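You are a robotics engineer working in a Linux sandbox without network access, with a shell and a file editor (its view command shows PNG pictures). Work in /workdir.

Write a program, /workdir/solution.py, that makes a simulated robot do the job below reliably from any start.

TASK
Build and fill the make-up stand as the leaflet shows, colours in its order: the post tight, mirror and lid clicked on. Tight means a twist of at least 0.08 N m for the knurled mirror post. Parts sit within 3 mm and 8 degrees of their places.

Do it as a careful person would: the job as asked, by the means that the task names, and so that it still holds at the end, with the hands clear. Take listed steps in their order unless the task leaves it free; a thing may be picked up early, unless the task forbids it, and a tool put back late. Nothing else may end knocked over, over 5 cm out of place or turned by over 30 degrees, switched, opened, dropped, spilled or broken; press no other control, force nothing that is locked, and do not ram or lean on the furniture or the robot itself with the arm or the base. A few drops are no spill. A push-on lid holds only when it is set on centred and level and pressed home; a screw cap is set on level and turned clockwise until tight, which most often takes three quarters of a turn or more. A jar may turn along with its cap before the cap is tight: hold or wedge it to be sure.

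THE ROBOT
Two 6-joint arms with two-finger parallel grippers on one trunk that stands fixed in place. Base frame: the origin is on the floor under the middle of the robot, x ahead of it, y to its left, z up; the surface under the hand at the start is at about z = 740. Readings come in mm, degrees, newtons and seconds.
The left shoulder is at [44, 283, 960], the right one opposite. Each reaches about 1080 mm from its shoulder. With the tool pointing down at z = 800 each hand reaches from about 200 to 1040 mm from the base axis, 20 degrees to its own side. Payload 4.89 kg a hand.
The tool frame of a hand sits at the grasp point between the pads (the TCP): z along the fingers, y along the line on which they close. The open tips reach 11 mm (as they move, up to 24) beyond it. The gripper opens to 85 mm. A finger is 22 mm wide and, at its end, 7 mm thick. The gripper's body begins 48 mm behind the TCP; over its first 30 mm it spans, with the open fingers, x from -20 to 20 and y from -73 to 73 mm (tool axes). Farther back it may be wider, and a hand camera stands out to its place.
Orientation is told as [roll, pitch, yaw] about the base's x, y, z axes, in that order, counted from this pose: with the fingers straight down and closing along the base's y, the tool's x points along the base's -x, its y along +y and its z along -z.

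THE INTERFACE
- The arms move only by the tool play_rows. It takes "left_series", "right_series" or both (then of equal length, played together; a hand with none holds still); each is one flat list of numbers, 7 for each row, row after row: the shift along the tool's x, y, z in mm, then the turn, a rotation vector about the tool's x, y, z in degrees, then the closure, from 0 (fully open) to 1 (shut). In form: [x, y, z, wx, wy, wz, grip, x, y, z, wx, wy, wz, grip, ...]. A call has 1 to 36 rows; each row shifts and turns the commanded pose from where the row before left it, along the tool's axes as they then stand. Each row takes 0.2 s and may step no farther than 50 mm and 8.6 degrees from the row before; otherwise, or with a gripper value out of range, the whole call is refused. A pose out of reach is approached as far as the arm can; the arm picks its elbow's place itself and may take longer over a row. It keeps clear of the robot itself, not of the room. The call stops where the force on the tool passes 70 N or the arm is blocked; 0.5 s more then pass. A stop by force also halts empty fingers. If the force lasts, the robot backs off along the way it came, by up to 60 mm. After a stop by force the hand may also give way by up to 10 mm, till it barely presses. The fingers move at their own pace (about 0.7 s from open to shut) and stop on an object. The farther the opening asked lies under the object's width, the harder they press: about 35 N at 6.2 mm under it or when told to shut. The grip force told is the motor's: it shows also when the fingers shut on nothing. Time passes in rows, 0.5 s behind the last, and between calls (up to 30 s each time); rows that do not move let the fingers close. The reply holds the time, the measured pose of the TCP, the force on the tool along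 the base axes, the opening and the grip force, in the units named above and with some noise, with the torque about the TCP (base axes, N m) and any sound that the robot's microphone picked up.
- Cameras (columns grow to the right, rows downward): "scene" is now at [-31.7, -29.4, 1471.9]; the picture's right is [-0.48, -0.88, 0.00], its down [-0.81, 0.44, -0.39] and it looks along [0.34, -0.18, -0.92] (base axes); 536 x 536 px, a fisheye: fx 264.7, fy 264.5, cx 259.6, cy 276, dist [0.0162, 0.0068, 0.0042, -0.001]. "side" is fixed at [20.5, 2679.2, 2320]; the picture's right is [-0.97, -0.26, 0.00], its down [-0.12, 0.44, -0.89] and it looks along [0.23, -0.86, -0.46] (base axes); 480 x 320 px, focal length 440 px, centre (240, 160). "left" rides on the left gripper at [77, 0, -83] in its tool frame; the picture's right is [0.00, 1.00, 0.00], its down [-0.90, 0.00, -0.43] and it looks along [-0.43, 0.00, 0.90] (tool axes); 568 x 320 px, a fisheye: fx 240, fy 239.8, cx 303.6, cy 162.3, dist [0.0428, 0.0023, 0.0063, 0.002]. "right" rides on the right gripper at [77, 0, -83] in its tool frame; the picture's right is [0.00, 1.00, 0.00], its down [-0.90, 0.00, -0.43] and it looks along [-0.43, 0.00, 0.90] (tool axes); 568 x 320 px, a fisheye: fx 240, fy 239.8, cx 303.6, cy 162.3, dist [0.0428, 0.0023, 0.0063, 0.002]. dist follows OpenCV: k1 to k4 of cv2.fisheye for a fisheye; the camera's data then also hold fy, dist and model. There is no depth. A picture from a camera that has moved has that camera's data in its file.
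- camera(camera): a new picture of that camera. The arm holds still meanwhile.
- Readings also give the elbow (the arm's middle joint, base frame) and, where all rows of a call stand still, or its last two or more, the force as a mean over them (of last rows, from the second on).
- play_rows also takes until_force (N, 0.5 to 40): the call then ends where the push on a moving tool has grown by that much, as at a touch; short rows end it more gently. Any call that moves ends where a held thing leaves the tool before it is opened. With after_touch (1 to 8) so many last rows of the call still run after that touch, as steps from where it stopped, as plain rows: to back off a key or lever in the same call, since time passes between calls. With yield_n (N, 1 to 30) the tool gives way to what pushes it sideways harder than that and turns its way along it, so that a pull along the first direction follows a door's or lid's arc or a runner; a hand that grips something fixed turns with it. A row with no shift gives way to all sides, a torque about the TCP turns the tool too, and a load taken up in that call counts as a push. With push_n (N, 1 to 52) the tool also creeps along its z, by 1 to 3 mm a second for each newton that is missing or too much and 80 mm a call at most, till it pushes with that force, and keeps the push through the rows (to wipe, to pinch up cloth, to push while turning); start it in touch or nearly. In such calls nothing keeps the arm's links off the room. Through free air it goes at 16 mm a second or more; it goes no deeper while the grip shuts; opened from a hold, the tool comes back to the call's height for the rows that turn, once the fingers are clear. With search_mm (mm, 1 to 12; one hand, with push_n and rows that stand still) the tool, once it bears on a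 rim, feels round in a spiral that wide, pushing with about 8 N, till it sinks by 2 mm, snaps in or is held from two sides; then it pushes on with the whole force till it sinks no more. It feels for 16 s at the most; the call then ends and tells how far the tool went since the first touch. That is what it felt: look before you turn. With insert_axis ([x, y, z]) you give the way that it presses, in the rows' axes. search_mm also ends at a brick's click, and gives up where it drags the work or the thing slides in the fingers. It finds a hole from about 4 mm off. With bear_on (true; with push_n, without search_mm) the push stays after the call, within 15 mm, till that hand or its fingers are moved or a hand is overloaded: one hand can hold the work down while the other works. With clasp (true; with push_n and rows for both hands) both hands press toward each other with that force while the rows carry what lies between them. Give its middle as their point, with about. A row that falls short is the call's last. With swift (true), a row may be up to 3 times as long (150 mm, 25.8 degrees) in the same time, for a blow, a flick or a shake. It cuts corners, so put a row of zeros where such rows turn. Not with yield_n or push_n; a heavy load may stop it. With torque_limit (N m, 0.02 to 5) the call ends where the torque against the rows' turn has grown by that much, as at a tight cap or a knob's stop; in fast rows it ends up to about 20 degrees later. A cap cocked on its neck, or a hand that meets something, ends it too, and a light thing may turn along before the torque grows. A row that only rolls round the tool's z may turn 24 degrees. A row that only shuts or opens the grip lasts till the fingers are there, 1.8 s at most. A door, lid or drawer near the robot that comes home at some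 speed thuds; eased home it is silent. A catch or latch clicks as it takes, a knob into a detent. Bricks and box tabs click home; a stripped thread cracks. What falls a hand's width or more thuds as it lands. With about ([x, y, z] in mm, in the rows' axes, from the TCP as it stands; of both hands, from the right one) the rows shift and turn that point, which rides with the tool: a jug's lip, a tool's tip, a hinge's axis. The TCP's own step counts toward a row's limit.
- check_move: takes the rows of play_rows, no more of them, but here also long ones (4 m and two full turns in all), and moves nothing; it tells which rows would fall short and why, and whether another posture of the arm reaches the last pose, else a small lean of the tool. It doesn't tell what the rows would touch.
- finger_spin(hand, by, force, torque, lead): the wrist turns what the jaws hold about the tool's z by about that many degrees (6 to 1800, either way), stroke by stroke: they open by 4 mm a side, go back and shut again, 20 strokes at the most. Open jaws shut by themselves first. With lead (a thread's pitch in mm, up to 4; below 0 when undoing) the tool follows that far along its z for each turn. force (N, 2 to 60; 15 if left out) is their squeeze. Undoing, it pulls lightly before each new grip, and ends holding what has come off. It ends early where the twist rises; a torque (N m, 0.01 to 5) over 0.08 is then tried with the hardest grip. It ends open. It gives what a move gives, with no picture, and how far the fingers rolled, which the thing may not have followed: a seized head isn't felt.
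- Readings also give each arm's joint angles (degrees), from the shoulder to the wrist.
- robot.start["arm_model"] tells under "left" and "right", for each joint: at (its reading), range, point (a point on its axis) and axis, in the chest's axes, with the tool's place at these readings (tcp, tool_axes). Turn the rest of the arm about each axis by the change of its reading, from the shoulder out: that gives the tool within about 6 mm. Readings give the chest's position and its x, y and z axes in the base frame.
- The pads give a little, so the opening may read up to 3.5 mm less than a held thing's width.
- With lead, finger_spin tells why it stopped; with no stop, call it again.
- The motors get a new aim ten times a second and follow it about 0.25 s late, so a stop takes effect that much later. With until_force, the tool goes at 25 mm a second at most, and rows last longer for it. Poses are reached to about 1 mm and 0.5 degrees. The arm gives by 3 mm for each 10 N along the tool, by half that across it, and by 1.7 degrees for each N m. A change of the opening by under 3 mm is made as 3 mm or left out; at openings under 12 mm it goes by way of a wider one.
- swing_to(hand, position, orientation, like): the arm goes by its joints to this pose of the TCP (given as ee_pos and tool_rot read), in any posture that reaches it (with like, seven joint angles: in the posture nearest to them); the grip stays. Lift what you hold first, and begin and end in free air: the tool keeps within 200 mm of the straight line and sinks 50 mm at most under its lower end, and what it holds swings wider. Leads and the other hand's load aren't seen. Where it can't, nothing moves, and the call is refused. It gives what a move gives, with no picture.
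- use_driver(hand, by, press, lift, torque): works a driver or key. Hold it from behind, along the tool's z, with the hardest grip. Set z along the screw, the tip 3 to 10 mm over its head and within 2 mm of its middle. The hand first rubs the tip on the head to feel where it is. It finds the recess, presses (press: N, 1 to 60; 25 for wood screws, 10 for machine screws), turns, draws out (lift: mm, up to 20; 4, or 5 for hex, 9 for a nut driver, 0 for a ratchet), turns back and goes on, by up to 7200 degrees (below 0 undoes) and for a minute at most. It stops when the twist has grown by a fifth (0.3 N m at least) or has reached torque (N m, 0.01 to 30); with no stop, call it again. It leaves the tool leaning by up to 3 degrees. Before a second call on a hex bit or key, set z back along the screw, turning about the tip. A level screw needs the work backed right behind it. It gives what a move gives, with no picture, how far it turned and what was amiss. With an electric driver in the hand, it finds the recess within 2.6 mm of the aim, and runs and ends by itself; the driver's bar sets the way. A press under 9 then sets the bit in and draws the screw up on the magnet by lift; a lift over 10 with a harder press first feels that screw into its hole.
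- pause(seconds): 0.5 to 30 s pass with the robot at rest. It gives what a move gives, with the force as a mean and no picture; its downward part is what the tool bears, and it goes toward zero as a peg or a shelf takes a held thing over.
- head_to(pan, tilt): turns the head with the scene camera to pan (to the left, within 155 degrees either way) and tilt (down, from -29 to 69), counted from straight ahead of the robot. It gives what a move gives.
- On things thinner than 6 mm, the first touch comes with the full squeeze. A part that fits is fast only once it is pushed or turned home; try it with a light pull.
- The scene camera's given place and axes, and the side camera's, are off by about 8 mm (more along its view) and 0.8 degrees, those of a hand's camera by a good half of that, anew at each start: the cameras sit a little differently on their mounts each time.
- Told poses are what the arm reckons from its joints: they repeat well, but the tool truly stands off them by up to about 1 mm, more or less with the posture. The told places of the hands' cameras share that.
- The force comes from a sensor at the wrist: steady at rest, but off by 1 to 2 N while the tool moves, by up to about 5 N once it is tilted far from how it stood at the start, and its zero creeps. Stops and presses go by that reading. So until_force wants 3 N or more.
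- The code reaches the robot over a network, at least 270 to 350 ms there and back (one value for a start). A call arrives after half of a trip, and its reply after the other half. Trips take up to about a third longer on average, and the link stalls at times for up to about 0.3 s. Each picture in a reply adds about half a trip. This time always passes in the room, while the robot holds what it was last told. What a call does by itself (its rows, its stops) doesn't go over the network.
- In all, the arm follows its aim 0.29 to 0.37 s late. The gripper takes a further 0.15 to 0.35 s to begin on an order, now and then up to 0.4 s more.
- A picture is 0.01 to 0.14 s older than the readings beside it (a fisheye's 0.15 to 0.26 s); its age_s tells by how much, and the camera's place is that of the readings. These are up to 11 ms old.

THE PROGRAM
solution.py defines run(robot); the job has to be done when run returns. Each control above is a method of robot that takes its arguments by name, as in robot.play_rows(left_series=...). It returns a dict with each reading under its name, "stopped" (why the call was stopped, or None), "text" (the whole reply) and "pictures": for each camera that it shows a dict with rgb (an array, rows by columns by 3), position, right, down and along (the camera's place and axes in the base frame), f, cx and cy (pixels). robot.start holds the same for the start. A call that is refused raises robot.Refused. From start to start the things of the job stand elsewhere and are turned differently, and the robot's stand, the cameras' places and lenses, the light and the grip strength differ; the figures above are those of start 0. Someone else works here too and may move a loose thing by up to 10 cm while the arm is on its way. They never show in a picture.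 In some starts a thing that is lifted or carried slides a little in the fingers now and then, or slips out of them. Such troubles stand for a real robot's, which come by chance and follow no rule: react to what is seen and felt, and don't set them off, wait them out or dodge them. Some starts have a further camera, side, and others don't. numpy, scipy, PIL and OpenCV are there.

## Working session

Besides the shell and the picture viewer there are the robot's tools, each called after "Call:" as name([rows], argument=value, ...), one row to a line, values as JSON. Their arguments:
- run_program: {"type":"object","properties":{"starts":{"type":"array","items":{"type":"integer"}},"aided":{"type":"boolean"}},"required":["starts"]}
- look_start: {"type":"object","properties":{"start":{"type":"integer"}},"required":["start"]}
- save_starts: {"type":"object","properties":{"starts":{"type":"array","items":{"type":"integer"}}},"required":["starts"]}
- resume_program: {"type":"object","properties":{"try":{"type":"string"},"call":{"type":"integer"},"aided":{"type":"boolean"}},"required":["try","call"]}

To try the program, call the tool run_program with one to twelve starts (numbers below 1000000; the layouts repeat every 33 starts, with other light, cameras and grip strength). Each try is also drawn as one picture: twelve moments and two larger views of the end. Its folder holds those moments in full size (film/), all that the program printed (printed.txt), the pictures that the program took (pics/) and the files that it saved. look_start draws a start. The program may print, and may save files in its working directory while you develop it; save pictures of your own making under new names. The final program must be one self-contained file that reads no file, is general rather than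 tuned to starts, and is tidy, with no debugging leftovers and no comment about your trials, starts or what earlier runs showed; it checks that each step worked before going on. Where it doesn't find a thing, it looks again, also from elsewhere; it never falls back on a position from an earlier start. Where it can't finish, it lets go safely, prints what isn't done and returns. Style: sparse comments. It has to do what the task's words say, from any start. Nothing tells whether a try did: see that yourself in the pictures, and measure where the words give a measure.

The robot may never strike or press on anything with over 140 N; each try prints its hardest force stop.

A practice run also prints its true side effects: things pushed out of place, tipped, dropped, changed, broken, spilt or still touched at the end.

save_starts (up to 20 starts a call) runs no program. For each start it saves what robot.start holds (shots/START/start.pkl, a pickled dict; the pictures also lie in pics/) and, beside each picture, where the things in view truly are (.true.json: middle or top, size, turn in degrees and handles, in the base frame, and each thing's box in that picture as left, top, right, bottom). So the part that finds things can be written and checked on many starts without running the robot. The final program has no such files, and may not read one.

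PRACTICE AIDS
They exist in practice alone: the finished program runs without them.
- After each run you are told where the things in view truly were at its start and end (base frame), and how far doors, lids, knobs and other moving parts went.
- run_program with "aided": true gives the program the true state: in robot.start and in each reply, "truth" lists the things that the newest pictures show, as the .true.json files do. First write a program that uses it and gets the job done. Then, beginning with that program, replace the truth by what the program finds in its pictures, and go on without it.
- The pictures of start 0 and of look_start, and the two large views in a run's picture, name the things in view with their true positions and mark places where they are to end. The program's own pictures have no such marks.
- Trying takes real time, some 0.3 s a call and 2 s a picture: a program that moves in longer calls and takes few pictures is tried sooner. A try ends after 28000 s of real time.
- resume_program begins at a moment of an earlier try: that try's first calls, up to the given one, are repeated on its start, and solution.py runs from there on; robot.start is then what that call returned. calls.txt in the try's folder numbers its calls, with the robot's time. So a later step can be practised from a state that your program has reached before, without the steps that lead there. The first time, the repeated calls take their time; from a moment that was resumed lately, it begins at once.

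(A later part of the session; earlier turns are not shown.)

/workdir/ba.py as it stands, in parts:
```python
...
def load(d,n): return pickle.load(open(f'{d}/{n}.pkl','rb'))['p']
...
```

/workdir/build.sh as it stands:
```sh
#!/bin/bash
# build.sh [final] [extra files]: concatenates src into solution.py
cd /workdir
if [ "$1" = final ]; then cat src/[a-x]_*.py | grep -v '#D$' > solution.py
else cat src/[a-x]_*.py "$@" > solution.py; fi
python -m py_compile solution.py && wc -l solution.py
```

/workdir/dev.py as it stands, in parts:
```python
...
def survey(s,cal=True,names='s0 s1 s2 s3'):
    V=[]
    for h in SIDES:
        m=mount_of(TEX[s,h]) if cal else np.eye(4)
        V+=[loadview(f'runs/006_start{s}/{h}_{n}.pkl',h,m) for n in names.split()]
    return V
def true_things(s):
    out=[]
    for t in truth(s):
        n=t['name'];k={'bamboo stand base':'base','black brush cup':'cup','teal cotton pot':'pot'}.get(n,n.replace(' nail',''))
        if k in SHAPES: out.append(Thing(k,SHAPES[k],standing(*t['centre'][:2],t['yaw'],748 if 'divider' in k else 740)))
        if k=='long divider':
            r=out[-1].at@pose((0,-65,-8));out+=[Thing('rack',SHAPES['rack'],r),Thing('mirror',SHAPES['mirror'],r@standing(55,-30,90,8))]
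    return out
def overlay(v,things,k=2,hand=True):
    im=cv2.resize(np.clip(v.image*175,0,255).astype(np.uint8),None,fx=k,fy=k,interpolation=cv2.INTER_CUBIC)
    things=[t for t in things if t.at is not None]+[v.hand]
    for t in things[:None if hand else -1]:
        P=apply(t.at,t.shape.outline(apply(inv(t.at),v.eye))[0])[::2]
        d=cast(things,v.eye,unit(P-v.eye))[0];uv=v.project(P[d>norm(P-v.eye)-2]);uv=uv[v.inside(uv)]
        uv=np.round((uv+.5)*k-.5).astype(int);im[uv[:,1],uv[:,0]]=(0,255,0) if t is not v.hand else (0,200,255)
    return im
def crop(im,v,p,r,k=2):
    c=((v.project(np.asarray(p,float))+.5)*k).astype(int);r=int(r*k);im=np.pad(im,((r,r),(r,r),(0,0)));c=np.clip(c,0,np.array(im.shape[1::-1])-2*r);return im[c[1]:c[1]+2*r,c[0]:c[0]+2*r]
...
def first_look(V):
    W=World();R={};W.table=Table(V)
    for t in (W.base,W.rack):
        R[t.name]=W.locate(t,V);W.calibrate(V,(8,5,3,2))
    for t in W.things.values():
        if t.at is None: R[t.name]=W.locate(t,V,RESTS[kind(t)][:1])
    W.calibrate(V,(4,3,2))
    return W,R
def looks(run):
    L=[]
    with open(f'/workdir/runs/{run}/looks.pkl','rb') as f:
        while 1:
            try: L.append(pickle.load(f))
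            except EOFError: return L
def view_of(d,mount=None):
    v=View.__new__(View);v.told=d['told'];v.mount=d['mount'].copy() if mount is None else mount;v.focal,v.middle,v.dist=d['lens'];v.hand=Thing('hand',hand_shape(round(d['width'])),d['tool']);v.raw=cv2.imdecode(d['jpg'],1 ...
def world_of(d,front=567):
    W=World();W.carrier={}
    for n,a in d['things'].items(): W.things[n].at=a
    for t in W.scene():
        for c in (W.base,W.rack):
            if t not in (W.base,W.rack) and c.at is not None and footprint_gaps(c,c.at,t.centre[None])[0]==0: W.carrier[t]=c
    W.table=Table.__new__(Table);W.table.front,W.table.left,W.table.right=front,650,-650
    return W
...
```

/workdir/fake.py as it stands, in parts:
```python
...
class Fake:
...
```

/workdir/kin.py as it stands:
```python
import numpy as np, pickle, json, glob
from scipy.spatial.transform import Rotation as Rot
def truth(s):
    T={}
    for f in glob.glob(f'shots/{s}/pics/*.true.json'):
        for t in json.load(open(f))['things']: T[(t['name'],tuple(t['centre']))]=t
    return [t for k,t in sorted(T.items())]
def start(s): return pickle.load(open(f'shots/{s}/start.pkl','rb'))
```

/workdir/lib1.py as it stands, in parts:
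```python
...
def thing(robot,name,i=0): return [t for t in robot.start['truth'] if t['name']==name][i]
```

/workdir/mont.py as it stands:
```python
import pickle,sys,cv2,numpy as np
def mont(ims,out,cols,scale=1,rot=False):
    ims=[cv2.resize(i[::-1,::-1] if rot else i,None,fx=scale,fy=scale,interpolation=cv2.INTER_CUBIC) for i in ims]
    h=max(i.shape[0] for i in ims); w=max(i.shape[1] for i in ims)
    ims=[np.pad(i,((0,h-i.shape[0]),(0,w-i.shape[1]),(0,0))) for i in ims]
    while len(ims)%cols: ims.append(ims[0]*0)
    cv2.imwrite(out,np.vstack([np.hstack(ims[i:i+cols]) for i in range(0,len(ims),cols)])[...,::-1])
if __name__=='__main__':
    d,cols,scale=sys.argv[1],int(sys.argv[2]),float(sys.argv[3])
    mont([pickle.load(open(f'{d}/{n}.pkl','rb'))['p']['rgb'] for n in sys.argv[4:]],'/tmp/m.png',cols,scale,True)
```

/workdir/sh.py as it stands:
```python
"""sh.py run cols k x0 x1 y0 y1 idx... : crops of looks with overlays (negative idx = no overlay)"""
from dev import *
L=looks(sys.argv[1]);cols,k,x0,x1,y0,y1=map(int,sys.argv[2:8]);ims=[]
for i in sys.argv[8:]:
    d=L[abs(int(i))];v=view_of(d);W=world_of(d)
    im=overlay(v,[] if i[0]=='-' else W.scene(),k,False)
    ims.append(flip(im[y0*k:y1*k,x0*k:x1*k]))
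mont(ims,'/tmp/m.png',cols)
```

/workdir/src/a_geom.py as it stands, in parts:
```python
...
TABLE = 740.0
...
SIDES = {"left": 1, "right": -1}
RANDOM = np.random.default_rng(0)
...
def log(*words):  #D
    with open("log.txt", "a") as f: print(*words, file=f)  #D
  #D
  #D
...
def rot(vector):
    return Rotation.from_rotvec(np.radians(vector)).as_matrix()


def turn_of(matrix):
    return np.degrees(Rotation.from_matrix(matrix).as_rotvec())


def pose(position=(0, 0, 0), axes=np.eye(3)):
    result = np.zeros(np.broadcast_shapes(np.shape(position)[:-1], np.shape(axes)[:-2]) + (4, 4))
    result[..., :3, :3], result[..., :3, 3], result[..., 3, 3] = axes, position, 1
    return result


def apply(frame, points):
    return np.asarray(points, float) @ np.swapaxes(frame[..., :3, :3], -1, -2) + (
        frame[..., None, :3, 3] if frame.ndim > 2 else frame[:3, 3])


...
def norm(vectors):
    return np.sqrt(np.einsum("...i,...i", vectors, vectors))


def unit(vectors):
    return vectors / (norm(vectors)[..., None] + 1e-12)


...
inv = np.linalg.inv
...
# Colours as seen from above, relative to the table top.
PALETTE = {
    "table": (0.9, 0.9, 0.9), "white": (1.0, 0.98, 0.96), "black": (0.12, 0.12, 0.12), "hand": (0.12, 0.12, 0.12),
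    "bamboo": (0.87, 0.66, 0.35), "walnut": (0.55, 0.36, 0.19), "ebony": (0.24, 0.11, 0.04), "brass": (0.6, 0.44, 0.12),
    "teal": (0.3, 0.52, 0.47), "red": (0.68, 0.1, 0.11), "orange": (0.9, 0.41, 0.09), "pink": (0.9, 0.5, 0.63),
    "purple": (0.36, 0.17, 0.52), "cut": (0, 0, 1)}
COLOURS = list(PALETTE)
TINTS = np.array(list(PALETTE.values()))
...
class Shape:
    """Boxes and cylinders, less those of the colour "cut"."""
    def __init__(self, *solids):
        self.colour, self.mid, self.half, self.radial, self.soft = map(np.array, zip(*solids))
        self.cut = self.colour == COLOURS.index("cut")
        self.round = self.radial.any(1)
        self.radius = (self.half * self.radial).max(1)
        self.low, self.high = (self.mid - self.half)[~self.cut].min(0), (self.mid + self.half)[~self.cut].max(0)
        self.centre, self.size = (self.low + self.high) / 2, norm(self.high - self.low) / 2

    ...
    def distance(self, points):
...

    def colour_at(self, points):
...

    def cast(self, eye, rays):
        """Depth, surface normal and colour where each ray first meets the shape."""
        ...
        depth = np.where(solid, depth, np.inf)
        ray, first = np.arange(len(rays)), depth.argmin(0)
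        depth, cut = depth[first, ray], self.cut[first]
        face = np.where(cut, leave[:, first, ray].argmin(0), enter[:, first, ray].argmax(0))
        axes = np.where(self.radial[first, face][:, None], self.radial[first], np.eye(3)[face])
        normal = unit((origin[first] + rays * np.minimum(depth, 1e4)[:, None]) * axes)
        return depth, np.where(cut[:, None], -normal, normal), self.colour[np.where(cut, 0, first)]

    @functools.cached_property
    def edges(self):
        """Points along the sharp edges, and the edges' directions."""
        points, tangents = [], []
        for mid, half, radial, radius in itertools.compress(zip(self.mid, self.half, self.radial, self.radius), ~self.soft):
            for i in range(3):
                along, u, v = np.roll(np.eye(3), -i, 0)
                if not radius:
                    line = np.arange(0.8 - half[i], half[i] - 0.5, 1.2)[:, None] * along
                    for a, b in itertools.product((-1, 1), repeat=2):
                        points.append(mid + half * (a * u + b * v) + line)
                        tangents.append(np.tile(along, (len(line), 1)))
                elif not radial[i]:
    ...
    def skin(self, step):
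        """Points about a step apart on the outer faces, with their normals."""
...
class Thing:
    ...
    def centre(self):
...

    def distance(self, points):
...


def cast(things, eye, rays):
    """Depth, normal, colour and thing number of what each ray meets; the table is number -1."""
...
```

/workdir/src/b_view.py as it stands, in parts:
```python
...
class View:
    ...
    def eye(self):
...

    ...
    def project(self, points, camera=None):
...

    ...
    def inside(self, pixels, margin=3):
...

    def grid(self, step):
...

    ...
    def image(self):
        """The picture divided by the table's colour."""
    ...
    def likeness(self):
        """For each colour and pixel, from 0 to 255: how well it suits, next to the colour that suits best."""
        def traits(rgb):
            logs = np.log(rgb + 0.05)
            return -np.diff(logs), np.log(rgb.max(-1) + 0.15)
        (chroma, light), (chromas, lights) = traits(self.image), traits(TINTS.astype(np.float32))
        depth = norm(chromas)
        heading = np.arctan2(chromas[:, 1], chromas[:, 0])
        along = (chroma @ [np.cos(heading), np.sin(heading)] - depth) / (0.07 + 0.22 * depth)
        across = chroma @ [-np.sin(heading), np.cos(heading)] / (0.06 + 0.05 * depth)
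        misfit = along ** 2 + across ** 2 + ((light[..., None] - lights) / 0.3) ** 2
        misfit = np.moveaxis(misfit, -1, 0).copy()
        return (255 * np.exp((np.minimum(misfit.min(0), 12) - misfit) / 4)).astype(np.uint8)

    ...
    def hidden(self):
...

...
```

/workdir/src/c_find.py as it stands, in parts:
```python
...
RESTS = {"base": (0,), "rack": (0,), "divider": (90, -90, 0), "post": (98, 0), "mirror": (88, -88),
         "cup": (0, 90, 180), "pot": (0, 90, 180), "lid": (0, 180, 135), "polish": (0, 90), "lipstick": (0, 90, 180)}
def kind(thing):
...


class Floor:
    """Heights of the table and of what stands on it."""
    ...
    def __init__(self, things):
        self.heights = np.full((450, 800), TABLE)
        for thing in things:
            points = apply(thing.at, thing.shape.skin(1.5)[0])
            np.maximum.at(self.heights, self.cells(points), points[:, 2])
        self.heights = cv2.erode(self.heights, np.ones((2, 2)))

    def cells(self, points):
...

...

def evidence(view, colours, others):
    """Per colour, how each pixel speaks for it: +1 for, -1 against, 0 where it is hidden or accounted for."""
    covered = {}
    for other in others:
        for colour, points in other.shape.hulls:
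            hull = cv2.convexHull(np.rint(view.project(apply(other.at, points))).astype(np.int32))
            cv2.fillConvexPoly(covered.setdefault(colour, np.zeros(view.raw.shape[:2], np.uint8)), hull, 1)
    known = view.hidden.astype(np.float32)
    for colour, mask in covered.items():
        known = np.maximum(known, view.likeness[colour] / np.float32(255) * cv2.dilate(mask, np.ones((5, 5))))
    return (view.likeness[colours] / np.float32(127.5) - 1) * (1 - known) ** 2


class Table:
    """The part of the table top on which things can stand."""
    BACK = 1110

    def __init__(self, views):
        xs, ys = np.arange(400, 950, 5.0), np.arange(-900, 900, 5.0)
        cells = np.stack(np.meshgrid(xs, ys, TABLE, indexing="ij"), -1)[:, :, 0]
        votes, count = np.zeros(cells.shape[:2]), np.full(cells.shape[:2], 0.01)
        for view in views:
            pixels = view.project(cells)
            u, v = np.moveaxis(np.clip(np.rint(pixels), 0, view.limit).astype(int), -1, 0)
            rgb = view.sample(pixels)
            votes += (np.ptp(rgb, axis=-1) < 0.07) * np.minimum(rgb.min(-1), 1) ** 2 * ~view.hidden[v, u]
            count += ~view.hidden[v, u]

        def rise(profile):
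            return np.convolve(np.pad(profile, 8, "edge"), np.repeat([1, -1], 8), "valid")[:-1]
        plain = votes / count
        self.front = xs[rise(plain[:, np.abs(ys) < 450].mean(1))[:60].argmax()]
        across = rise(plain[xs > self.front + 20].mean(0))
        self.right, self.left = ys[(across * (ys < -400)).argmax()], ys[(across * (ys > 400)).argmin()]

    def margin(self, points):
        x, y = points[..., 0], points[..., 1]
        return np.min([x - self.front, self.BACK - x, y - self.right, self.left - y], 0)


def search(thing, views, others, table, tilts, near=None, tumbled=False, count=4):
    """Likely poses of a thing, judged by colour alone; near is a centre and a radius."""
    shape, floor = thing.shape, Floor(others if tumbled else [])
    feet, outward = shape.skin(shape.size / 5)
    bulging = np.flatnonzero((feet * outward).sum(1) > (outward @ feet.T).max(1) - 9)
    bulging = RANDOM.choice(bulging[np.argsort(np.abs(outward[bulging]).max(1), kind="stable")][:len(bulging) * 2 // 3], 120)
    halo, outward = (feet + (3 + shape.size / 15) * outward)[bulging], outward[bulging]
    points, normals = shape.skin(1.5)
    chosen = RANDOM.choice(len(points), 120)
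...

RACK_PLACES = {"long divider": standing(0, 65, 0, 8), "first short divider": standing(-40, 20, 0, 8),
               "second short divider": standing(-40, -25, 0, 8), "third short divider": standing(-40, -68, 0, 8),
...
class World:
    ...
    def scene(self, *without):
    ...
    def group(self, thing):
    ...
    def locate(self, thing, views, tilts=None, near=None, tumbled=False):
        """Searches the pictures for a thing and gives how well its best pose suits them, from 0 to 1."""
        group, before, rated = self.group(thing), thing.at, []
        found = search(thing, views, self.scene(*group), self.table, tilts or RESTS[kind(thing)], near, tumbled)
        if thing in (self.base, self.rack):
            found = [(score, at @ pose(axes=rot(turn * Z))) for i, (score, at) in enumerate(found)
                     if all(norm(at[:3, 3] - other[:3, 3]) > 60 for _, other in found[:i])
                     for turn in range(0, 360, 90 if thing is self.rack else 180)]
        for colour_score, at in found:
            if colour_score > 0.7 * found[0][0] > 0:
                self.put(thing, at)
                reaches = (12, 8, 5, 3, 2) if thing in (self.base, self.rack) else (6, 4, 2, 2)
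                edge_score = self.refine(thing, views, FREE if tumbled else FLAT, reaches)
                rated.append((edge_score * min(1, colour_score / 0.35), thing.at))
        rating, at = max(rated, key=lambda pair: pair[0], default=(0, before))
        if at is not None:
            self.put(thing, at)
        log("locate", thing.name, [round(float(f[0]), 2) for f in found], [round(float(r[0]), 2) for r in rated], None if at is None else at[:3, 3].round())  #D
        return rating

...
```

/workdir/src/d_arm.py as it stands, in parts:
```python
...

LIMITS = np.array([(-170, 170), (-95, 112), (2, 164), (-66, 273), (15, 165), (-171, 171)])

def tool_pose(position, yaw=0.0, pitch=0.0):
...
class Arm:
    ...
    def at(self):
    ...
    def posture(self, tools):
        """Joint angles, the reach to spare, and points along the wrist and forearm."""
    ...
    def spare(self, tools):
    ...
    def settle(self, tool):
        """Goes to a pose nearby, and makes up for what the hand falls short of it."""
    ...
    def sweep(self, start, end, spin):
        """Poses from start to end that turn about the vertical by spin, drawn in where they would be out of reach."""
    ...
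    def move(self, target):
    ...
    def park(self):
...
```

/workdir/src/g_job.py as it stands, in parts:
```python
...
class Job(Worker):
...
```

View /tmp/m.png

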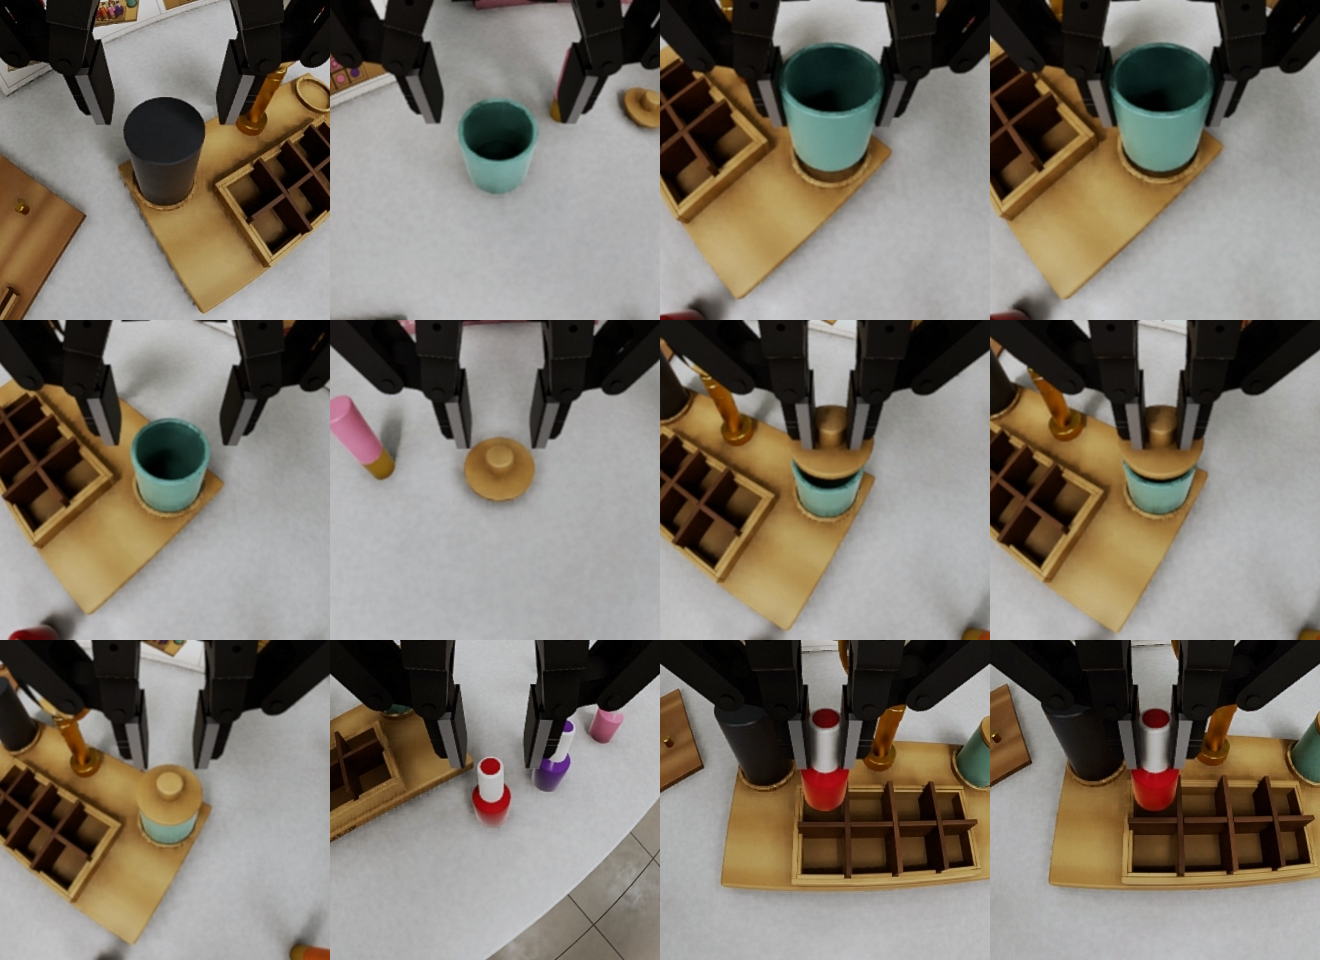

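```bash
cd /workdir
cat > /tmp/r.py <<'E'
def run(robot):
    r=robot.start
    print([l for l in r['text'].split('\n') if l.startswith(('right','stopped'))])
    j=Job(robot);a=j.arms[1];print(a.posture(a.at[None])[:2])
    print(robot.check_move(right_series=[*(a.at[:3,:3].T@[0,0,-30]),0,0,0,.9])['text'][:700])
    print(robot.check_move(right_series=[*(a.at[:3,:3].T@[0,0,30]),0,0,0,.9])['text'][:700])
E
./build.sh /tmp/r.py
```

```text
1651 solution.py
```

Call:
resume_program(try="009_start13", call=199)

```text
start 13: the program ran to its end; ended at 455 s after 2 calls; force stops 0; side effects: mstand post is still touched; picture: runs/010_start13/film.png
truly, at the start (base frame, mm): bamboo stand base middle [889.0, -16.0, 755.0], turned -40.0 degrees; long divider middle [1000.0, 236.0, 763.0], turned -103.0 degrees; short divider middle [965.0, 285.0, 763.0], turned -103.0 degrees; short divider middle [921.0, 295.0, 763.0], turned -103.0 degrees; short divider middle [879.0, 304.0, 763.0], turned -103.0 degrees; black brush cup middle [677.0, 100.0, 783.0], turned -112.0 degrees; teal cotton pot middle [701.0, -230.0, 768.0], turned -175.0 degrees; red lipstick middle [627.0, -245.0, 776.0], turned 98.0 degrees; red nail polish middle [644.0, -162.0, 776.0], turned 41.0 degrees; orange lipstick middle [772.0, -210.0, 776.0], turned 133.0 degrees; orange nail polish middle [648.0, -381.0, 776.0], turned -131.0 degrees; pink lipstick middle [719.0, -300.0, 776.0], turned -5.0 degrees; pink nail polish middle [666.0, -304.0, 776.0], turned 129.0 degrees; purple lipstick middle [840.0, -233.0, 776.0], turned 167.0 degrees; purple nail polish middle [865.0, -455.0, 776.0], turned 29.0 degrees; knurled mirror post middle [709.0, 237.0, 751.0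], turned -94.0 degrees
truly, at the end (base frame, mm): bamboo stand base middle [809.0, -48.0, 755.0], turned -71.0 degrees; long divider middle [781.0, -57.0, 769.0], turned 109.0 degrees; short divider middle [781.0, -57.0, 769.0], turned -161.0 degrees; short divider middle [770.0, -23.0, 769.0], turned -161.0 degrees; short divider middle [793.0, -91.0, 769.0], turned -161.0 degrees; black brush cup middle [677.0, 100.0, 783.0], turned -112.0 degrees; teal cotton pot middle [701.0, -230.0, 768.0], turned -175.0 degrees; red lipstick middle [627.0, -245.0, 776.0], turned 98.0 degrees; red nail polish middle [644.0, -162.0, 776.0], turned 41.0 degrees; orange lipstick middle [772.0, -210.0, 776.0], turned 133.0 degrees; orange nail polish middle [648.0, -381.0, 776.0], turned -131.0 degrees; pink lipstick middle [719.0, -300.0, 776.0], turned -5.0 degrees; pink nail polish middle [666.0, -304.0, 776.0], turned 129.0 degrees; purple lipstick middle [840.0, -233.0, 776.0], turned 167.0 degrees; purple nail polish middle [865.0, -455.0, 776.0], turned 29.0 degrees; knurled mirror post middle [664.0, 220.0, 805.0], turned 159.0 degrees
['right_ee_pos: [644.1, 230.4, 817.1]', 'right_tool_rot: [-2.8, 70.5, 148.5]', 'right_force: [-1.5, -0.7, -1.4]', 'right_ft_torque: [-0.02, -0.18, 0.12]', 'right_width: 16.8', 'right_gripper_force: 24.6', 'right_joint angles: [54.1, 75.4, 0.0, 46.0, 141.1, 159.3, -110.1]', 'right_elbow: [295.0, -82.9, 1067.0]', "right hand out of reach, approached as far as the arm can: row 19 (row 19: the arm would meet the robot's body; short by 4.0 mm and 5.0 degrees)", "right joints allow a turn about the tool's z of: [0.0, 0.0]"]
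(array([[  54.13,   75.35,   45.96,  141.16,  159.24, -110.12]]), array([64.72]))
every row is in reach
every row is in reach
```

```bash
cd /workdir; cat > /tmp/r.py <<'E'
def run(robot):
    import pickle,re
    j=Job(robot);rng=np.random.default_rng(1);out=[]
    for a in j.arms:
        a.other.park();a.move(tool_pose((650,250*SIDES[a.side],950)))
        n=0
        while n<450:
            t=tool_pose((rng.uniform(560,1000),rng.uniform(-450,550)*SIDES[a.side],rng.uniform(770,1000)),rng.uniform(-180,180))
            d=rng.uniform(0,2*np.pi);t[:3,:3]=rot(rng.uniform(25,105)*np.array([np.cos(d),np.sin(d),0]))@t[:3,:3]
            if a.spare(t[None])[0]<5: continue
            turn=turn_of(t[:3,:3]@a.aim[:3,:3].T)[2]
            for spin in (turn,turn-360*np.sign(turn)):
                tools=a.sweep(a.aim,t,spin);q,sp,_=a.posture(np.concatenate([a.aim[None],tools]))
                if sp.min()>1 and np.abs(np.diff(q[:,5])).max()<90: break
            else: continue
            if len(tools)>36: tools=tools[np.linspace(0,len(tools)-1,36).round().astype(int)]
            st=inv(np.array([a.aim,*tools[:-1]]))@tools
            rows=np.c_[st[:,:3,3],turn_of(st[:,:3,:3]),np.zeros(len(st))]
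            try: r=robot.check_move(**{a.side+'_series':rows.ravel().tolist()})
            except robot.Refused as e: continue
            out.append((a.side,tools,r['text']));n+=1
    pickle.dump(out,open('checks.pkl','wb'))
E
./build.sh /tmp/r.py
```

```text
1667 solution.py
```

Call:
run_program(starts=[3], aided=true)

```text
start 3: the program ran to its end; ended at 266 s after 904 calls; force stops 0; side effects: none; picture: runs/011_start3/film.png
truly, at the start (base frame, mm): bamboo stand base middle [813.0, 169.0, 755.0], turned -178.0 degrees; long divider middle [1003.0, 386.0, 763.0], turned -76.0 degrees; short divider middle [950.0, 414.0, 763.0], turned -76.0 degrees; short divider middle [906.0, 403.0, 763.0], turned -76.0 degrees; short divider middle [864.0, 393.0, 763.0], turned -76.0 degrees; black brush cup middle [649.0, 351.0, 783.0], turned -174.0 degrees; teal cotton pot middle [1044.0, -193.0, 768.0], turned 66.0 degrees; red lipstick middle [922.0, -312.0, 776.0], turned 131.0 degrees; red nail polish middle [808.0, -171.0, 776.0], turned -54.0 degrees; orange lipstick middle [733.0, 30.0, 776.0], turned 60.0 degrees; orange nail polish middle [790.0, -264.0, 776.0], turned 11.0 degrees; pink lipstick middle [851.0, -410.0, 776.0], turned -62.0 degrees; pink nail polish middle [682.0, -274.0, 776.0], turned 65.0 degrees; purple lipstick middle [671.0, -57.0, 776.0], turned 176.0 degrees; purple nail polish middle [886.0, -128.0, 776.0], turned 56.0 degrees; knurled mirror post middle [612.0, 84.0, 751.0], turned 146.0 degrees
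truly, at the end (base frame, mm): bamboo stand base middle [813.0, 169.0, 755.0], turned -178.0 degrees; long divider middle [1003.0, 386.0, 763.0], turned -76.0 degrees; short divider middle [950.0, 414.0, 763.0], turned -76.0 degrees; short divider middle [906.0, 403.0, 763.0], turned -76.0 degrees; short divider middle [864.0, 393.0, 763.0], turned -76.0 degrees; black brush cup middle [649.0, 351.0, 783.0], turned -174.0 degrees; teal cotton pot middle [1044.0, -193.0, 768.0], turned 66.0 degrees; red lipstick middle [922.0, -312.0, 776.0], turned 131.0 degrees; red nail polish middle [808.0, -171.0, 776.0], turned -54.0 degrees; orange lipstick middle [733.0, 30.0, 776.0], turned 60.0 degrees; orange nail polish middle [790.0, -264.0, 776.0], turned 11.0 degrees; pink lipstick middle [851.0, -410.0, 776.0], turned -62.0 degrees; pink nail polish middle [682.0, -274.0, 776.0], turned 65.0 degrees; purple lipstick middle [671.0, -57.0, 776.0], turned 176.0 degrees; purple nail polish middle [886.0, -128.0, 776.0], turned 56.0 degrees; knurled mirror post middle [612.0, 84.0, 751.0], turned 146.0 degrees
```

```bash
cd /workdir; cat > /tmp/c.py <<'E'
import sys; sys.path.insert(0,'/workdir')
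from fake import *
import re
C=pickle.load(open('runs/011_start3/checks.pkl','rb'));f=Fake();J=Job(f);A={a.side:a for a in J.arms}
ok=[];bad=[]
print(next(t for s,_,t in C if 'every' not in t)[:600])
for side,tools,text in C:
    q,sp,_=A[side].posture(tools)
    m=re.search(r'row (\d+): ([^;)]*)',text)
    if 'every row' in text: ok+=[np.r_[x,s,SIDES[side]] for x,s in zip(q,sp)]
    else:
        i=int(m[1])-1;ok+=[np.r_[x,s,SIDES[side]] for x,s in zip(q[:i],sp)];bad.append((m[2],np.r_[q[i],sp[i],SIDES[side]],tools[i][:3,3]))
ok=np.array(ok);print(len(C),len(bad),collections.Counter(b[0] for b in bad))
print(ok.min(0),ok.max(0))
for b in sorted(bad,key=lambda b:(b[0],b[1][4])): print(b[0][-14:],b[1].round().astype(int),b[2].round().astype(int))
pickle.dump((ok,bad),open('/tmp/ok.pkl','wb'))
E
python /tmp/c.py | head -70
```

```text
left hand would fall short: row 32, 33, 34, 35, 36 (row 32: the arm would meet the robot's body; short by 7.0 mm and 6.0 degrees; no clear posture reaches the last pose from here; it does with the tool turned by [27.0, 8.0, -9.0] degrees about the base axes)
900 35 Counter({"the arm would meet the robot's body": 35})
[ -54.98   -2.01    9.9    -4.29   15.65 -170.67    3.04   -1.  ] [ 55.33 100.82 147.27 272.78 162.73 170.47 584.61   1.  ]
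e robot's body [-18  89  12  12 138 -91   5   1] [692 270 787]
e robot's body [ 14  85  17  13 141 -84   8  -1] [ 713 -320  814]
e robot's body [  -1   60   38   21  143 -122   45    1] [698 470 988]
e robot's body [ 37  59 102 261 147  27 300  -1] [ 587 -110  935]
e robot's body [ -40   49   72  142  147 -107  158    1] [710 -44 943]
e robot's body [  26   50  114  187  148 -122  369   -1] [ 611 -227  784]
e robot's body [ 58  74  46 127 149  57  64  -1] [581 274 773]
e robot's body [ 38  51  76 127 150  76 173  -1] [690 -18 867]
e robot's body [  30   62   66  140  150 -112  133   -1] [793 -78 816]
e robot's body [-16  81  73 245 150   0 160   1] [764 291 781]
e robot's body [ -23   65   65   26  150 -111  126    1] [592 272 823]
e robot's body [   8   18  117  138  151 -108  386   -1] [ 584 -428  978]
e robot's body [ -3  76  47 239 151  10  68   1] [867 455 984]
e robot's body [  4  35 102 126 151 -99 300  -1] [ 655 -451  890]
e robot's body [ 26  55 109 267 151  45 343  -1] [ 585 -253  949]
e robot's body [ -26   64   48  151  152 -105   71    1] [896  93 966]
e robot's body [-30  67  36  13 152 -68  39   1] [673 161 941]
e robot's body [ 50  77  54 236 153  30  88  -1] [633 131 925]
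e robot's body [ -1  67  86 259 153  67 217   1] [711 490 900]
e robot's body [  2  63  51  30 154 -99  81   1] [697 525 882]
e robot's body [ 26  72  26 128 154 -88  21  -1] [933 -83 988]
e robot's body [  14   42  105  108  154 -107  319   -1] [ 574 -376  800]
e robot's body [  35   89   12   98  155 -111    4   -1] [850  30 787]
e robot's body [ 19  54  79 172 156 -99 186  -1] [ 818 -250  929]
e robot's body [ 24  61 104 232 156  29 314  -1] [ 645 -254  841]
e robot's body [  8  62  73 161 157 -80 160  -1] [ 849 -402  843]
e robot's body [ 15  75  59 232 157   1 105  -1] [ 830 -311  914]
e robot's body [  31   60   44   52  158 -119   60   -1] [ 738 -119  946]
e robot's body [  40   72   18   65  158 -100   11   -1] [768  52 959]
e robot's body [-21  56  76 115 159 -97 175   1] [757 253 824]
e robot's body [ 39  67  50 150 160 -75  78  -1] [790  57 929]
e robot's body [ 30  51  76  21 160  48 172  -1] [ 574 -229  923]
e robot's body [ 15  66  79 231 160   9 186  -1] [ 761 -325  912]
e robot's body [ 23  40 109 156 162 -78 339  -1] [ 638 -283  886]
e robot's body [-48  62  66 116 163 -85 130   1] [650 -86 836]
```

```bash
cd /workdir; cat t1.py; python - <<'E'
p='src/d_arm.py';s=open(p).read()
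s=s.replace('(-66, 273), (15, 165), (-171, 171)','(-66, 273), (16, 135), (-171, 171)')
open(p,'w').write(s)
p='src/a_geom.py';s=open(p).read()
s=s.replace('''        self.colour, self.mid, self.half, self.radial, self.soft = map(np.array, zip(*solids))
''','''        self.solids = solids
        self.colour, self.mid, self.half, self.radial, self.soft = map(np.array, zip(*solids))
''')
a=s.index('    @functools.cached_property\n    def hulls');b=s.index('    @functools.cache\n    def skin')
s=s[:a]+'''    @functools.cached_property
    def uncut(self):
        return Shape(*itertools.compress(self.solids, ~self.cut))

'''+s[b:]
s=s.replace('"black": (0.12, 0.12, 0.12)','"black": (0.15, 0.15, 0.15)')
open(p,'w').write(s)
p='src/b_view.py';s=open(p).read()
a=s.index('        """For each colour and pixel, from 0');b=s.index('    @functools.cached_property\n    def hidden')
s=s[:a]+'''        """In light and in shadow, for each colour and pixel, from 0 to 255: how well it suits, next to the best."""
        def traits(rgb):
            return -np.diff(np.log(rgb + 0.05)), np.log(rgb.max(-1) + 0.15)
        (chroma, light), (chromas, lights) = traits(self.image), traits(TINTS.astype(np.float32))
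        depth = norm(chromas)
        heading = np.arctan2(chromas[:, 1], chromas[:, 0])
        along = (chroma @ [np.cos(heading), np.sin(heading)] - depth) / (0.07 + 0.22 * depth)
        across = chroma @ [-np.sin(heading), np.cos(heading)] / (0.06 + 0.05 * depth)
        lighter = (light[..., None] - lights) / 0.3
        misfit = along ** 2 + across ** 2 + np.array([lighter, lighter - np.clip(lighter, -2, 0)]) ** 2
        share = np.exp(np.minimum(np.minimum(misfit[0].min(-1, keepdims=True), 12) - misfit, 0) / 5)
        return np.moveaxis((255 * share).astype(np.uint8), -1, 1).copy()

'''+s[b:]
open(p,'w').write(s)
p='src/c_find.py';s=open(p).read()
a=s.index('def evidence(');b=s.index('class Table:')
s=s[:a]+s[b:]
a=s.index('def search(');b=s.index('RACK_PLACES =')
s=s[:a]+'''class Evidence:
    """Judges poses of a shape by where the pictures show its colours and the known things don't account for them."""

    def __init__(self, shape, views, others):
        self.shape, self.views = shape, views
        points, outward = shape.skin(shape.size / 5)
        bulging = np.flatnonzero((points * outward).sum(1) > (outward @ points.T).max(1) - 9)
        bulging = bulging[np.argsort(np.abs(outward[bulging]).max(1), kind="stable")][:len(bulging) * 2 // 3]
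        chosen = RANDOM.choice(bulging, 160)
        self.halo, self.outward = (points + (3 + shape.size / 15) * outward)[chosen], outward[chosen]
        points, normals = shape.uncut.skin(1.5)
        chosen = RANDOM.choice(len(points), 160)
        self.points, self.normals = points[chosen], normals[chosen]
        self.colours, self.layer = np.unique(shape.colour_at(self.points - 0.1 * self.normals), return_inverse=True)
        self.votes, self.depths = zip(*[self.weigh(view, others) for view in views])

    def weigh(self, view, others):
        """Per colour, how each pixel speaks for it, from -1 to 1; and how far off the known things are."""
        grid, (lit, shaded) = view.grid(3), view.likeness
        depth, _, colour, _ = cast(others, view.eye, view.rays(grid.reshape(-1, 2)))
        depth, colour = (cv2.resize(a.reshape(grid.shape[:2]).astype(np.float32), None, fx=3, fy=3, interpolation=0)[
            :view.limit[1] + 1, :view.limit[0] + 1] for a in (depth, colour))
        known = np.max([cv2.dilate((colour == c).astype(np.uint8), np.ones((5, 5))) * shaded[int(c)]
                        for c in np.unique(colour)], 0)
        votes = np.clip((lit[self.colours] - np.maximum(known, 135).astype(np.float32)) / 120, -1, 1) * ~view.hidden
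        return np.concatenate([votes, -np.maximum(votes.max(0), 0)[None]]), cv2.dilate(depth, np.ones((3, 3)))

    def centres(self, poses):
        return apply(poses, self.shape.centre[None])[:, 0]

    def score(self, poses, n=160):
        total, weight = np.zeros(len(poses)), np.full(len(poses), n / 40)
        inner, outer = apply(poses, self.points[:n]), apply(poses, self.halo[:n])
        for view, votes, depth in zip(self.views, self.votes, self.depths):
            towards = (unit(view.eye - self.centres(poses))[:, None] @ poses[:, :3, :3])[:, 0]
            for places, layer, share in ((inner, self.layer, np.maximum(towards @ self.normals[:n].T, 0)),
                                         (outer, np.full(n, -1), 1.0 * (np.abs(towards @ self.outward[:n].T) < 0.3))):
                i, j = np.nonzero(share)
                u, v = np.clip(np.rint(view.project(places[i, j])), 0, view.limit).astype(int).T
                clear = (depth[v, u] > norm(places[i, j] - view.eye) - 5) | (places is outer)
                total += np.bincount(i, votes[layer[j], v, u] * share[i, j] * clear, len(poses))
                weight += np.bincount(i, share[i, j] * (1 - 0.85 * view.hidden[v, u]), len(poses)) * (places is inner)
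        return total / weight

    def distinct(self, poses, scores, count):
        found = []
        for i in np.argsort(-scores)[:300]:
            spread = apply(poses[i], self.points)
            if len(found) < count and all(self.shape.uncut.distance(apply(inv(at), spread)).max() > 4 for _, at in found):
                found.append((scores[i], poses[i]))
        return found


def search(evidence, floor, tilts, allowed, tumbled):
    """Likely poses of a thing that rests on the floor, judged by colour alone."""
    shape, seeds = evidence.shape, []
    feet = shape.uncut.skin(shape.size / 7)[0]

    def score(poses, n=160):
        return evidence.score(poses, n) - ~allowed(evidence.centres(poses), 10)

    def leaders(poses, scores, number):
        order = np.argsort(-scores)[:4 * number]
        centres = evidence.centres(poses[order])
        rivals = np.tril(norm(centres[:, None] - centres) < shape.size, -1).sum(1)
        return order[np.argsort(0.25 * rivals / number - scores[order])[:number]]

    for view, votes in zip(evidence.views, evidence.votes):
        c, v, u = np.nonzero([cv2.blur(vote, (3, 3)) > 0.25 for vote in votes[:-1]])
        rays = view.rays(np.c_[u, v])
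        spots = view.eye + rays * ((TABLE + 20 - view.eye[2]) / np.minimum(rays[:, 2], -1e-3))[:, None]
        keep = allowed(spots, 40) & (evidence.colours[c] != COLOURS.index("white"))
        if not keep.any():
            continue
        _, cell, crowd = np.unique(spots[keep, :2] // (2 * shape.size), axis=0, return_inverse=True, return_counts=True)
        chance = np.minimum(crowd, 30)[cell] / crowd[cell]
        pick = RANDOM.choice(np.flatnonzero(keep), (9000 if tumbled else 2400) // len(evidence.views), p=chance / chance.sum())
        anchors = evidence.points[(RANDOM.random((len(pick), len(evidence.layer))) * (evidence.layer == c[pick, None])).argmax(1)]
        axes = rot(RANDOM.uniform(0, 360, (len(pick), 1)) * Z) @ rot(RANDOM.choice(tilts, (len(pick), 1)) * X)
        axes = axes @ rot(RANDOM.normal(0, 25, (len(pick), 3)) * RANDOM.integers(0, 1 + tumbled, (len(pick), 1)))
        poses, offsets = pose((0, 0, 0), axes), (axes @ anchors[..., None])[..., 0]
        for _ in range(2 + tumbled):
            height = floor.settle(feet, poses)[:, 2, 3] + offsets[:, 2]
            poses = pose(view.eye + rays[pick] * ((height - view.eye[2]) / rays[pick, 2])[:, None] - offsets, axes)
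        seeds.append(floor.settle(feet, poses))
    if not seeds:
        return []
    poses = np.concatenate(seeds)
    poses = poses[leaders(poses, score(poses, 40), len(poses) // 12)]
    scores = score(poses)
    for size, keep in zip(np.geomspace(1, 0.15, 11), np.array([40, 30, 20, 20, 12, 12, 12, 8, 8, 8, 8]) * (1 + 4 * tumbled)):
        best = leaders(poses, scores, keep)
        poses, scores = poses[best], scores[best]
        tries = np.repeat(poses, 5, 0)
        tipping = 0.6 * tumbled * RANDOM.integers(0, 2, (len(tries), 1)) * (X + Y)
        axes = rot(RANDOM.normal(0, 18 * size, (len(tries), 3)) * (tipping + Z)) @ tries[:, :3, :3]
        moves = RANDOM.normal(0, size * (4 + shape.size / 12), (len(tries), 3))
        tries = floor.settle(feet, pose(evidence.centres(tries) + moves - axes @ shape.centre, axes))
        gains = score(tries).reshape(-1, 5)
        better = gains.max(1) > scores
        poses[better] = tries.reshape(-1, 5, 4, 4)[np.arange(len(poses)), gains.argmax(1)][better]
        scores = np.maximum(scores, gains.max(1))
    return evidence.distinct(poses, scores, 4 + 2 * tumbled)


'''+s[b:]
s=s.replace('''        found = search(thing, views, self.scene(*group), self.table, tilts or RESTS[kind(thing)], near, tumbled)
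''','''        others = self.scene(*group)

        def allowed(places, slack):
            return (self.table.margin(places) > -slack) & (near is None or norm(places[:, :2] - near[0][:2]) < near[1] + slack)
        floor = Floor(others if tumbled else [])
        found = search(Evidence(thing.shape, views, others), floor, tilts or RESTS[kind(thing)], allowed, tumbled)
''')
s=s.replace('''            np.maximum.at(self.heights, self.cells(points), points[:, 2])
''','''            points = points[points[:, 2] < TABLE + 102]
            np.maximum.at(self.heights, self.cells(points), points[:, 2])
''')
open(p,'w').write(s)
E
```

```text
import dev
from dev import *
dev.log=lambda *a:print(*a) if a[0]=='leaflet' or a[1]=='plan' else 0
for s in (1,3,4,7,9,13):
    T={t.name:t for t in true_things(s)};V=survey(s,False);t0=time.time()
    W,R=first_look(V)
    print(s,round(time.time()-t0),round(min(R.values()),2),max(round(norm((W.things[n].at-T[n].at)[:3,3]),1) for n in R if n in T),*W.table.__dict__.values())
    pickle.dump(({n:t.at for n,t in W.things.items()},V[0].mount,V[-1].mount),open(f'/tmp/w{s}.pkl','wb'))
    W.read_leaflet(V)
```

```bash
cd /workdir; cat > t1.py <<'E'
"""first-look test on stored surveys: t1.py 1 3 008_start20 ..."""
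import dev
from dev import *
dev.log=lambda *a:0
for a in sys.argv[1:]:
    if '_' in a:
        s=int(a.split('start')[1])%33;M={h:np.eye(4) for h in SIDES};V=[view_of(d,M[d['side']]) for d in looks(a)[:8]]
    else: s=int(a);V=survey(s,False)
    T={t.name:t for t in true_things(s)};t0=time.time()
    W,R=first_look(V)
    P=[np.array(t['centre']) for t in truth(s) if 'post' in t['name']][0]
    print(a,round(time.time()-t0),'s worst',min(R,key=R.get),round(min(R.values()),2),'err',max((round(norm((W.things[n].at-T[n].at)[:3,3]),1),n) for n in R if n in T),'post',(W.things['post'].centre-P).round(),*W.table.__dict__.values(),flush=True)
E
(python t1.py 1 3 4 7 9 13 > /tmp/a.txt 2>&1 & python t1.py 008_start20 008_start31 008_start12 009_start0 009_start13 009_start4 > /tmp/b.txt 2>&1; wait); cat /tmp/a.txt /tmp/b.txt
```

```text
1 17 s worst orange polish 0.3 err (4.3, 'pot') post [ 1. -1.  2.] 570.0 -610.0 700.0
3 16 s worst orange polish 0.22 err (2.6, 'cup') post [-2. -3.  2.] 565.0 -540.0 745.0
4 18 s worst orange polish 0.37 err (1.8, 'cup') post [-1.  0.  2.] 570.0 -635.0 645.0
7 16 s worst orange polish 0.3 err (1.7, 'red lipstick') post [-0.  0.  2.] 570.0 -745.0 565.0
9 19 s worst base 0.47 err (2.2, 'rack') post [-1. -1.  1.] 570.0 -605.0 710.0
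13 16 s worst orange polish 0.25 err (1.4, 'pot') post [-2. -0.  2.] 565.0 -705.0 600.0
008_start20 18 s worst orange polish 0.21 err (1.5, 'rack') post [-1. -1.  2.] 570.0 -545.0 750.0
008_start31 17 s worst orange polish 0.22 err (2.5, 'cup') post [-2.  1.  1.] 570.0 -545.0 750.0
008_start12 17 s worst orange polish 0.41 err (2.2, 'orange lipstick') post [ 0. -1.  2.] 570.0 -655.0 645.0
009_start0 16 s worst orange polish 0.11 err (2.4, 'pot') post [ 0. -1.  2.] 570.0 -700.0 605.0
009_start13 16 s worst orange polish 0.11 err (1.6, 'pot') post [-1. -1.  2.] 565.0 -705.0 600.0
009_start4 17 s worst orange polish 0.2 err (1.7, 'cup') post [-0. -0.  2.] 570.0 -635.0 645.0
```

```bash
cd /workdir; cat > pal.py <<'E'
"""observed colours per thing and palette entry"""
from dev import *
S=collections.defaultdict(list)
for run in sys.argv[1:]:
    L=looks(run)
    for d in L[8::2]:
        v=view_of(d);W=world_of(d);sc=W.scene()+[v.hand];g=v.grid(3)
        dep,nr,col,own=(a.reshape(*g.shape[:2],*a.shape[1:]) for a in cast(sc,v.eye,v.rays(g.reshape(-1,2))))
        key=(own+1)*20+col
        for k in np.unique(key):
            m=cv2.erode((key==k).astype(np.uint8),np.ones((3,3)))>0;m&=~v.hidden[::3,::3]
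            if m.sum()>5 and k>=20 and k//20-1<len(sc)-1:
                px=v.image[::3,::3][m];S[kind(sc[k//20-1]),COLOURS[k%20]].append(px[np.random.choice(len(px),20)])
for k in sorted(S,key=lambda k:k[::-1]):
    P=np.vstack(S[k]);ch=-np.diff(np.log(P+.05));t=np.array(PALETTE[k[1]])
    print(k,len(S[k]),np.median(P,0),'chroma',*np.percentile(ch,[15,50,85],axis=0).T,'pal',-np.diff(np.log(t+.05)),'max',np.percentile(P.max(1),[15,85]))
E
python pal.py 009_start0 009_start4 008_start12 008_start20
```

```text
('base', 'bamboo') 139 [0.82 0.61 0.32] chroma [0.19 0.27 0.36] [0.46 0.58 0.72] pal [0.26 0.57] max [0.42 1.  ]
('lid', 'bamboo') 75 [0.8  0.58 0.28] chroma [0.22 0.3  0.38] [0.49 0.63 0.79] pal [0.26 0.57] max [0.54 0.95]
('cup', 'black') 86 [0.12 0.11 0.09] chroma [-0.01  0.06  0.19] [-0.01  0.08  0.23] pal [-0. -0.] max [0.07 0.21]
('lipstick', 'brass') 60 [0.58 0.4  0.06] chroma [0.31 0.34 0.4 ] [1.1  1.33 1.51] pal [0.28 1.06] max [0.45 0.72]
('mirror', 'brass') 83 [0.71 0.5  0.24] chroma [-0.01  0.3   0.51] [0.03 0.65 1.42] pal [0.28 1.06] max [0.46 1.03]
('post', 'brass') 89 [0.51 0.29 0.02] chroma [0.3  0.48 0.7 ] [0.87 1.36 1.69] pal [0.28 1.06] max [0.35 0.7 ]
('divider', 'ebony') 394 [0.14 0.05 0.02] chroma [0.37 0.54 0.68] [0.13 0.39 0.64] pal [0.59 0.58] max [0.06 0.34]
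('lipstick', 'orange') 61 [0.77 0.3  0.04] chroma [0.65 0.85 0.94] [0.93 1.29 1.63] pal [0.73 1.19] max [0.64 1.06]
('polish', 'orange') 54 [0.71 0.27 0.04] chroma [0.7  0.85 1.01] [0.73 1.19 1.66] pal [0.73 1.19] max [0.46 0.98]
('lipstick', 'pink') 43 [0.96 0.53 0.67] chroma [0.46 0.56 0.68] [-0.24 -0.21 -0.19] pal [ 0.55 -0.21] max [0.78 1.08]
('polish', 'pink') 57 [0.74 0.36 0.45] chroma [0.53 0.66 0.77] [-0.26 -0.22 -0.18] pal [ 0.55 -0.21] max [0.5  1.01]
('lipstick', 'purple') 28 [0.32 0.14 0.43] chroma [0.46 0.63 0.78] [-1.1 -0.9 -0.6] pal [ 0.62 -0.95] max [0.33 0.63]
('polish', 'purple') 65 [0.25 0.12 0.33] chroma [0.43 0.62 0.8 ] [-1.11 -0.86 -0.56] pal [ 0.62 -0.95] max [0.2  0.57]
('lipstick', 'red') 34 [0.67 0.06 0.08] chroma [1.1  1.67 2.05] [-0.18 -0.06  0.06] pal [ 1.58 -0.06] max [0.44 0.89]
('polish', 'red') 61 [0.55 0.06 0.07] chroma [1.12 1.59 2.09] [-0.17 -0.02  0.06] pal [ 1.58 -0.06] max [0.33 0.84]
('pot', 'teal') 85 [0.34 0.5  0.43] chroma [-0.45 -0.35 -0.24] [0.07 0.14 0.25] pal [-0.49  0.09] max [0.29 0.77]
('rack', 'walnut') 111 [0.64 0.42 0.22] chroma [0.31 0.37 0.43] [0.48 0.57 0.66] pal [0.38 0.54] max [0.43 0.8 ]
('polish', 'white') 155 [0.88 0.85 0.81] chroma [0.01 0.03 0.07] [0.01 0.04 0.09] pal [0.02 0.02] max [0.71 1.03]
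```

```bash
cd /workdir; python - <<'E'
p='src/a_geom.py';s=open(p).read()
a=s.index('PALETTE = {');b=s.index('COLOURS = list')
s=s[:a]+'''PALETTE = {
    "table": (0.9, 0.9, 0.9), "white": (1.0, 0.98, 0.95), "black": (0.15, 0.145, 0.135), "hand": (0.12, 0.12, 0.12),
    "bamboo": (0.87, 0.65, 0.34), "walnut": (0.6, 0.4, 0.2), "ebony": (0.21, 0.095, 0.04), "brass": (0.58, 0.39, 0.08),
    "teal": (0.34, 0.52, 0.46), "red": (0.64, 0.08, 0.09), "orange": (0.78, 0.32, 0.07), "pink": (0.86, 0.45, 0.57),
    "purple": (0.32, 0.15, 0.44), "cut": (0, 0, 1)}
'''+s[b:]
open(p,'w').write(s)
E
cat > /tmp/t.py <<'E'
import sys; sys.path.insert(0,'/workdir')
from dev import *
for run in ('009_start0','009_start13','008_start20'):
    L=looks(run);V=[view_of(d,L[14]['mount'] if d['side']=='left' else L[10]['mount']) for d in L[:8]];W=world_of(L[8])
    print({t.name[:3]+t.name[-3:]:round(float(Evidence(t.shape,V,W.scene(*W.group(t))).score(t.at[None])[0]),2) for t in W.scene() if t not in W.carrier})
t=W.things['orange polish'];E=Evidence(t.shape,V,W.scene(t));ims=[]
for v,vo in zip(V,E.votes):
    if v.inside(v.project(t.centre)):
        ims+=[crop(overlay(v,[t],4,False),v,t.centre,25,4),crop(cv2.resize(np.dstack([vo[1]*127+127]*3).astype(np.uint8),None,fx=4,fy=4,interpolation=0),v,t.centre,25,4)]
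print([COLOURS[c] for c in E.colours]);mont(ims,'/tmp/m.png',6)
E
python /tmp/t.py
```

```text
{'basase': 0.66, 'racack': 0.49, 'posost': 0.34, 'cupcup': 0.29, 'potpot': 0.62, 'lidlid': 0.64, 'redish': 0.25, 'redick': 0.15, 'oraish': 0.14, 'oraick': 0.63, 'pinish': 0.47, 'pinick': 0.47, 'purish': 0.25, 'purick': 0.51}
{'basase': 0.71, 'racack': 0.52, 'posost': 0.35, 'cupcup': 0.14, 'potpot': 0.59, 'lidlid': 0.73, 'redish': 0.24, 'redick': 0.39, 'oraish': 0.13, 'oraick': 0.54, 'pinish': 0.3, 'pinick': 0.53, 'purish': 0.21, 'purick': 0.5}
{'basase': 0.68, 'racack': 0.23, 'posost': 0.36, 'cupcup': 0.26, 'potpot': 0.57, 'lidlid': 0.56, 'redish': 0.05, 'redick': -0.04, 'oraish': -0.02, 'oraick': -0.14, 'pinish': 0.21, 'pinick': 0.46, 'purish': -0.16, 'purick': 0.31}
['white', 'orange']
```

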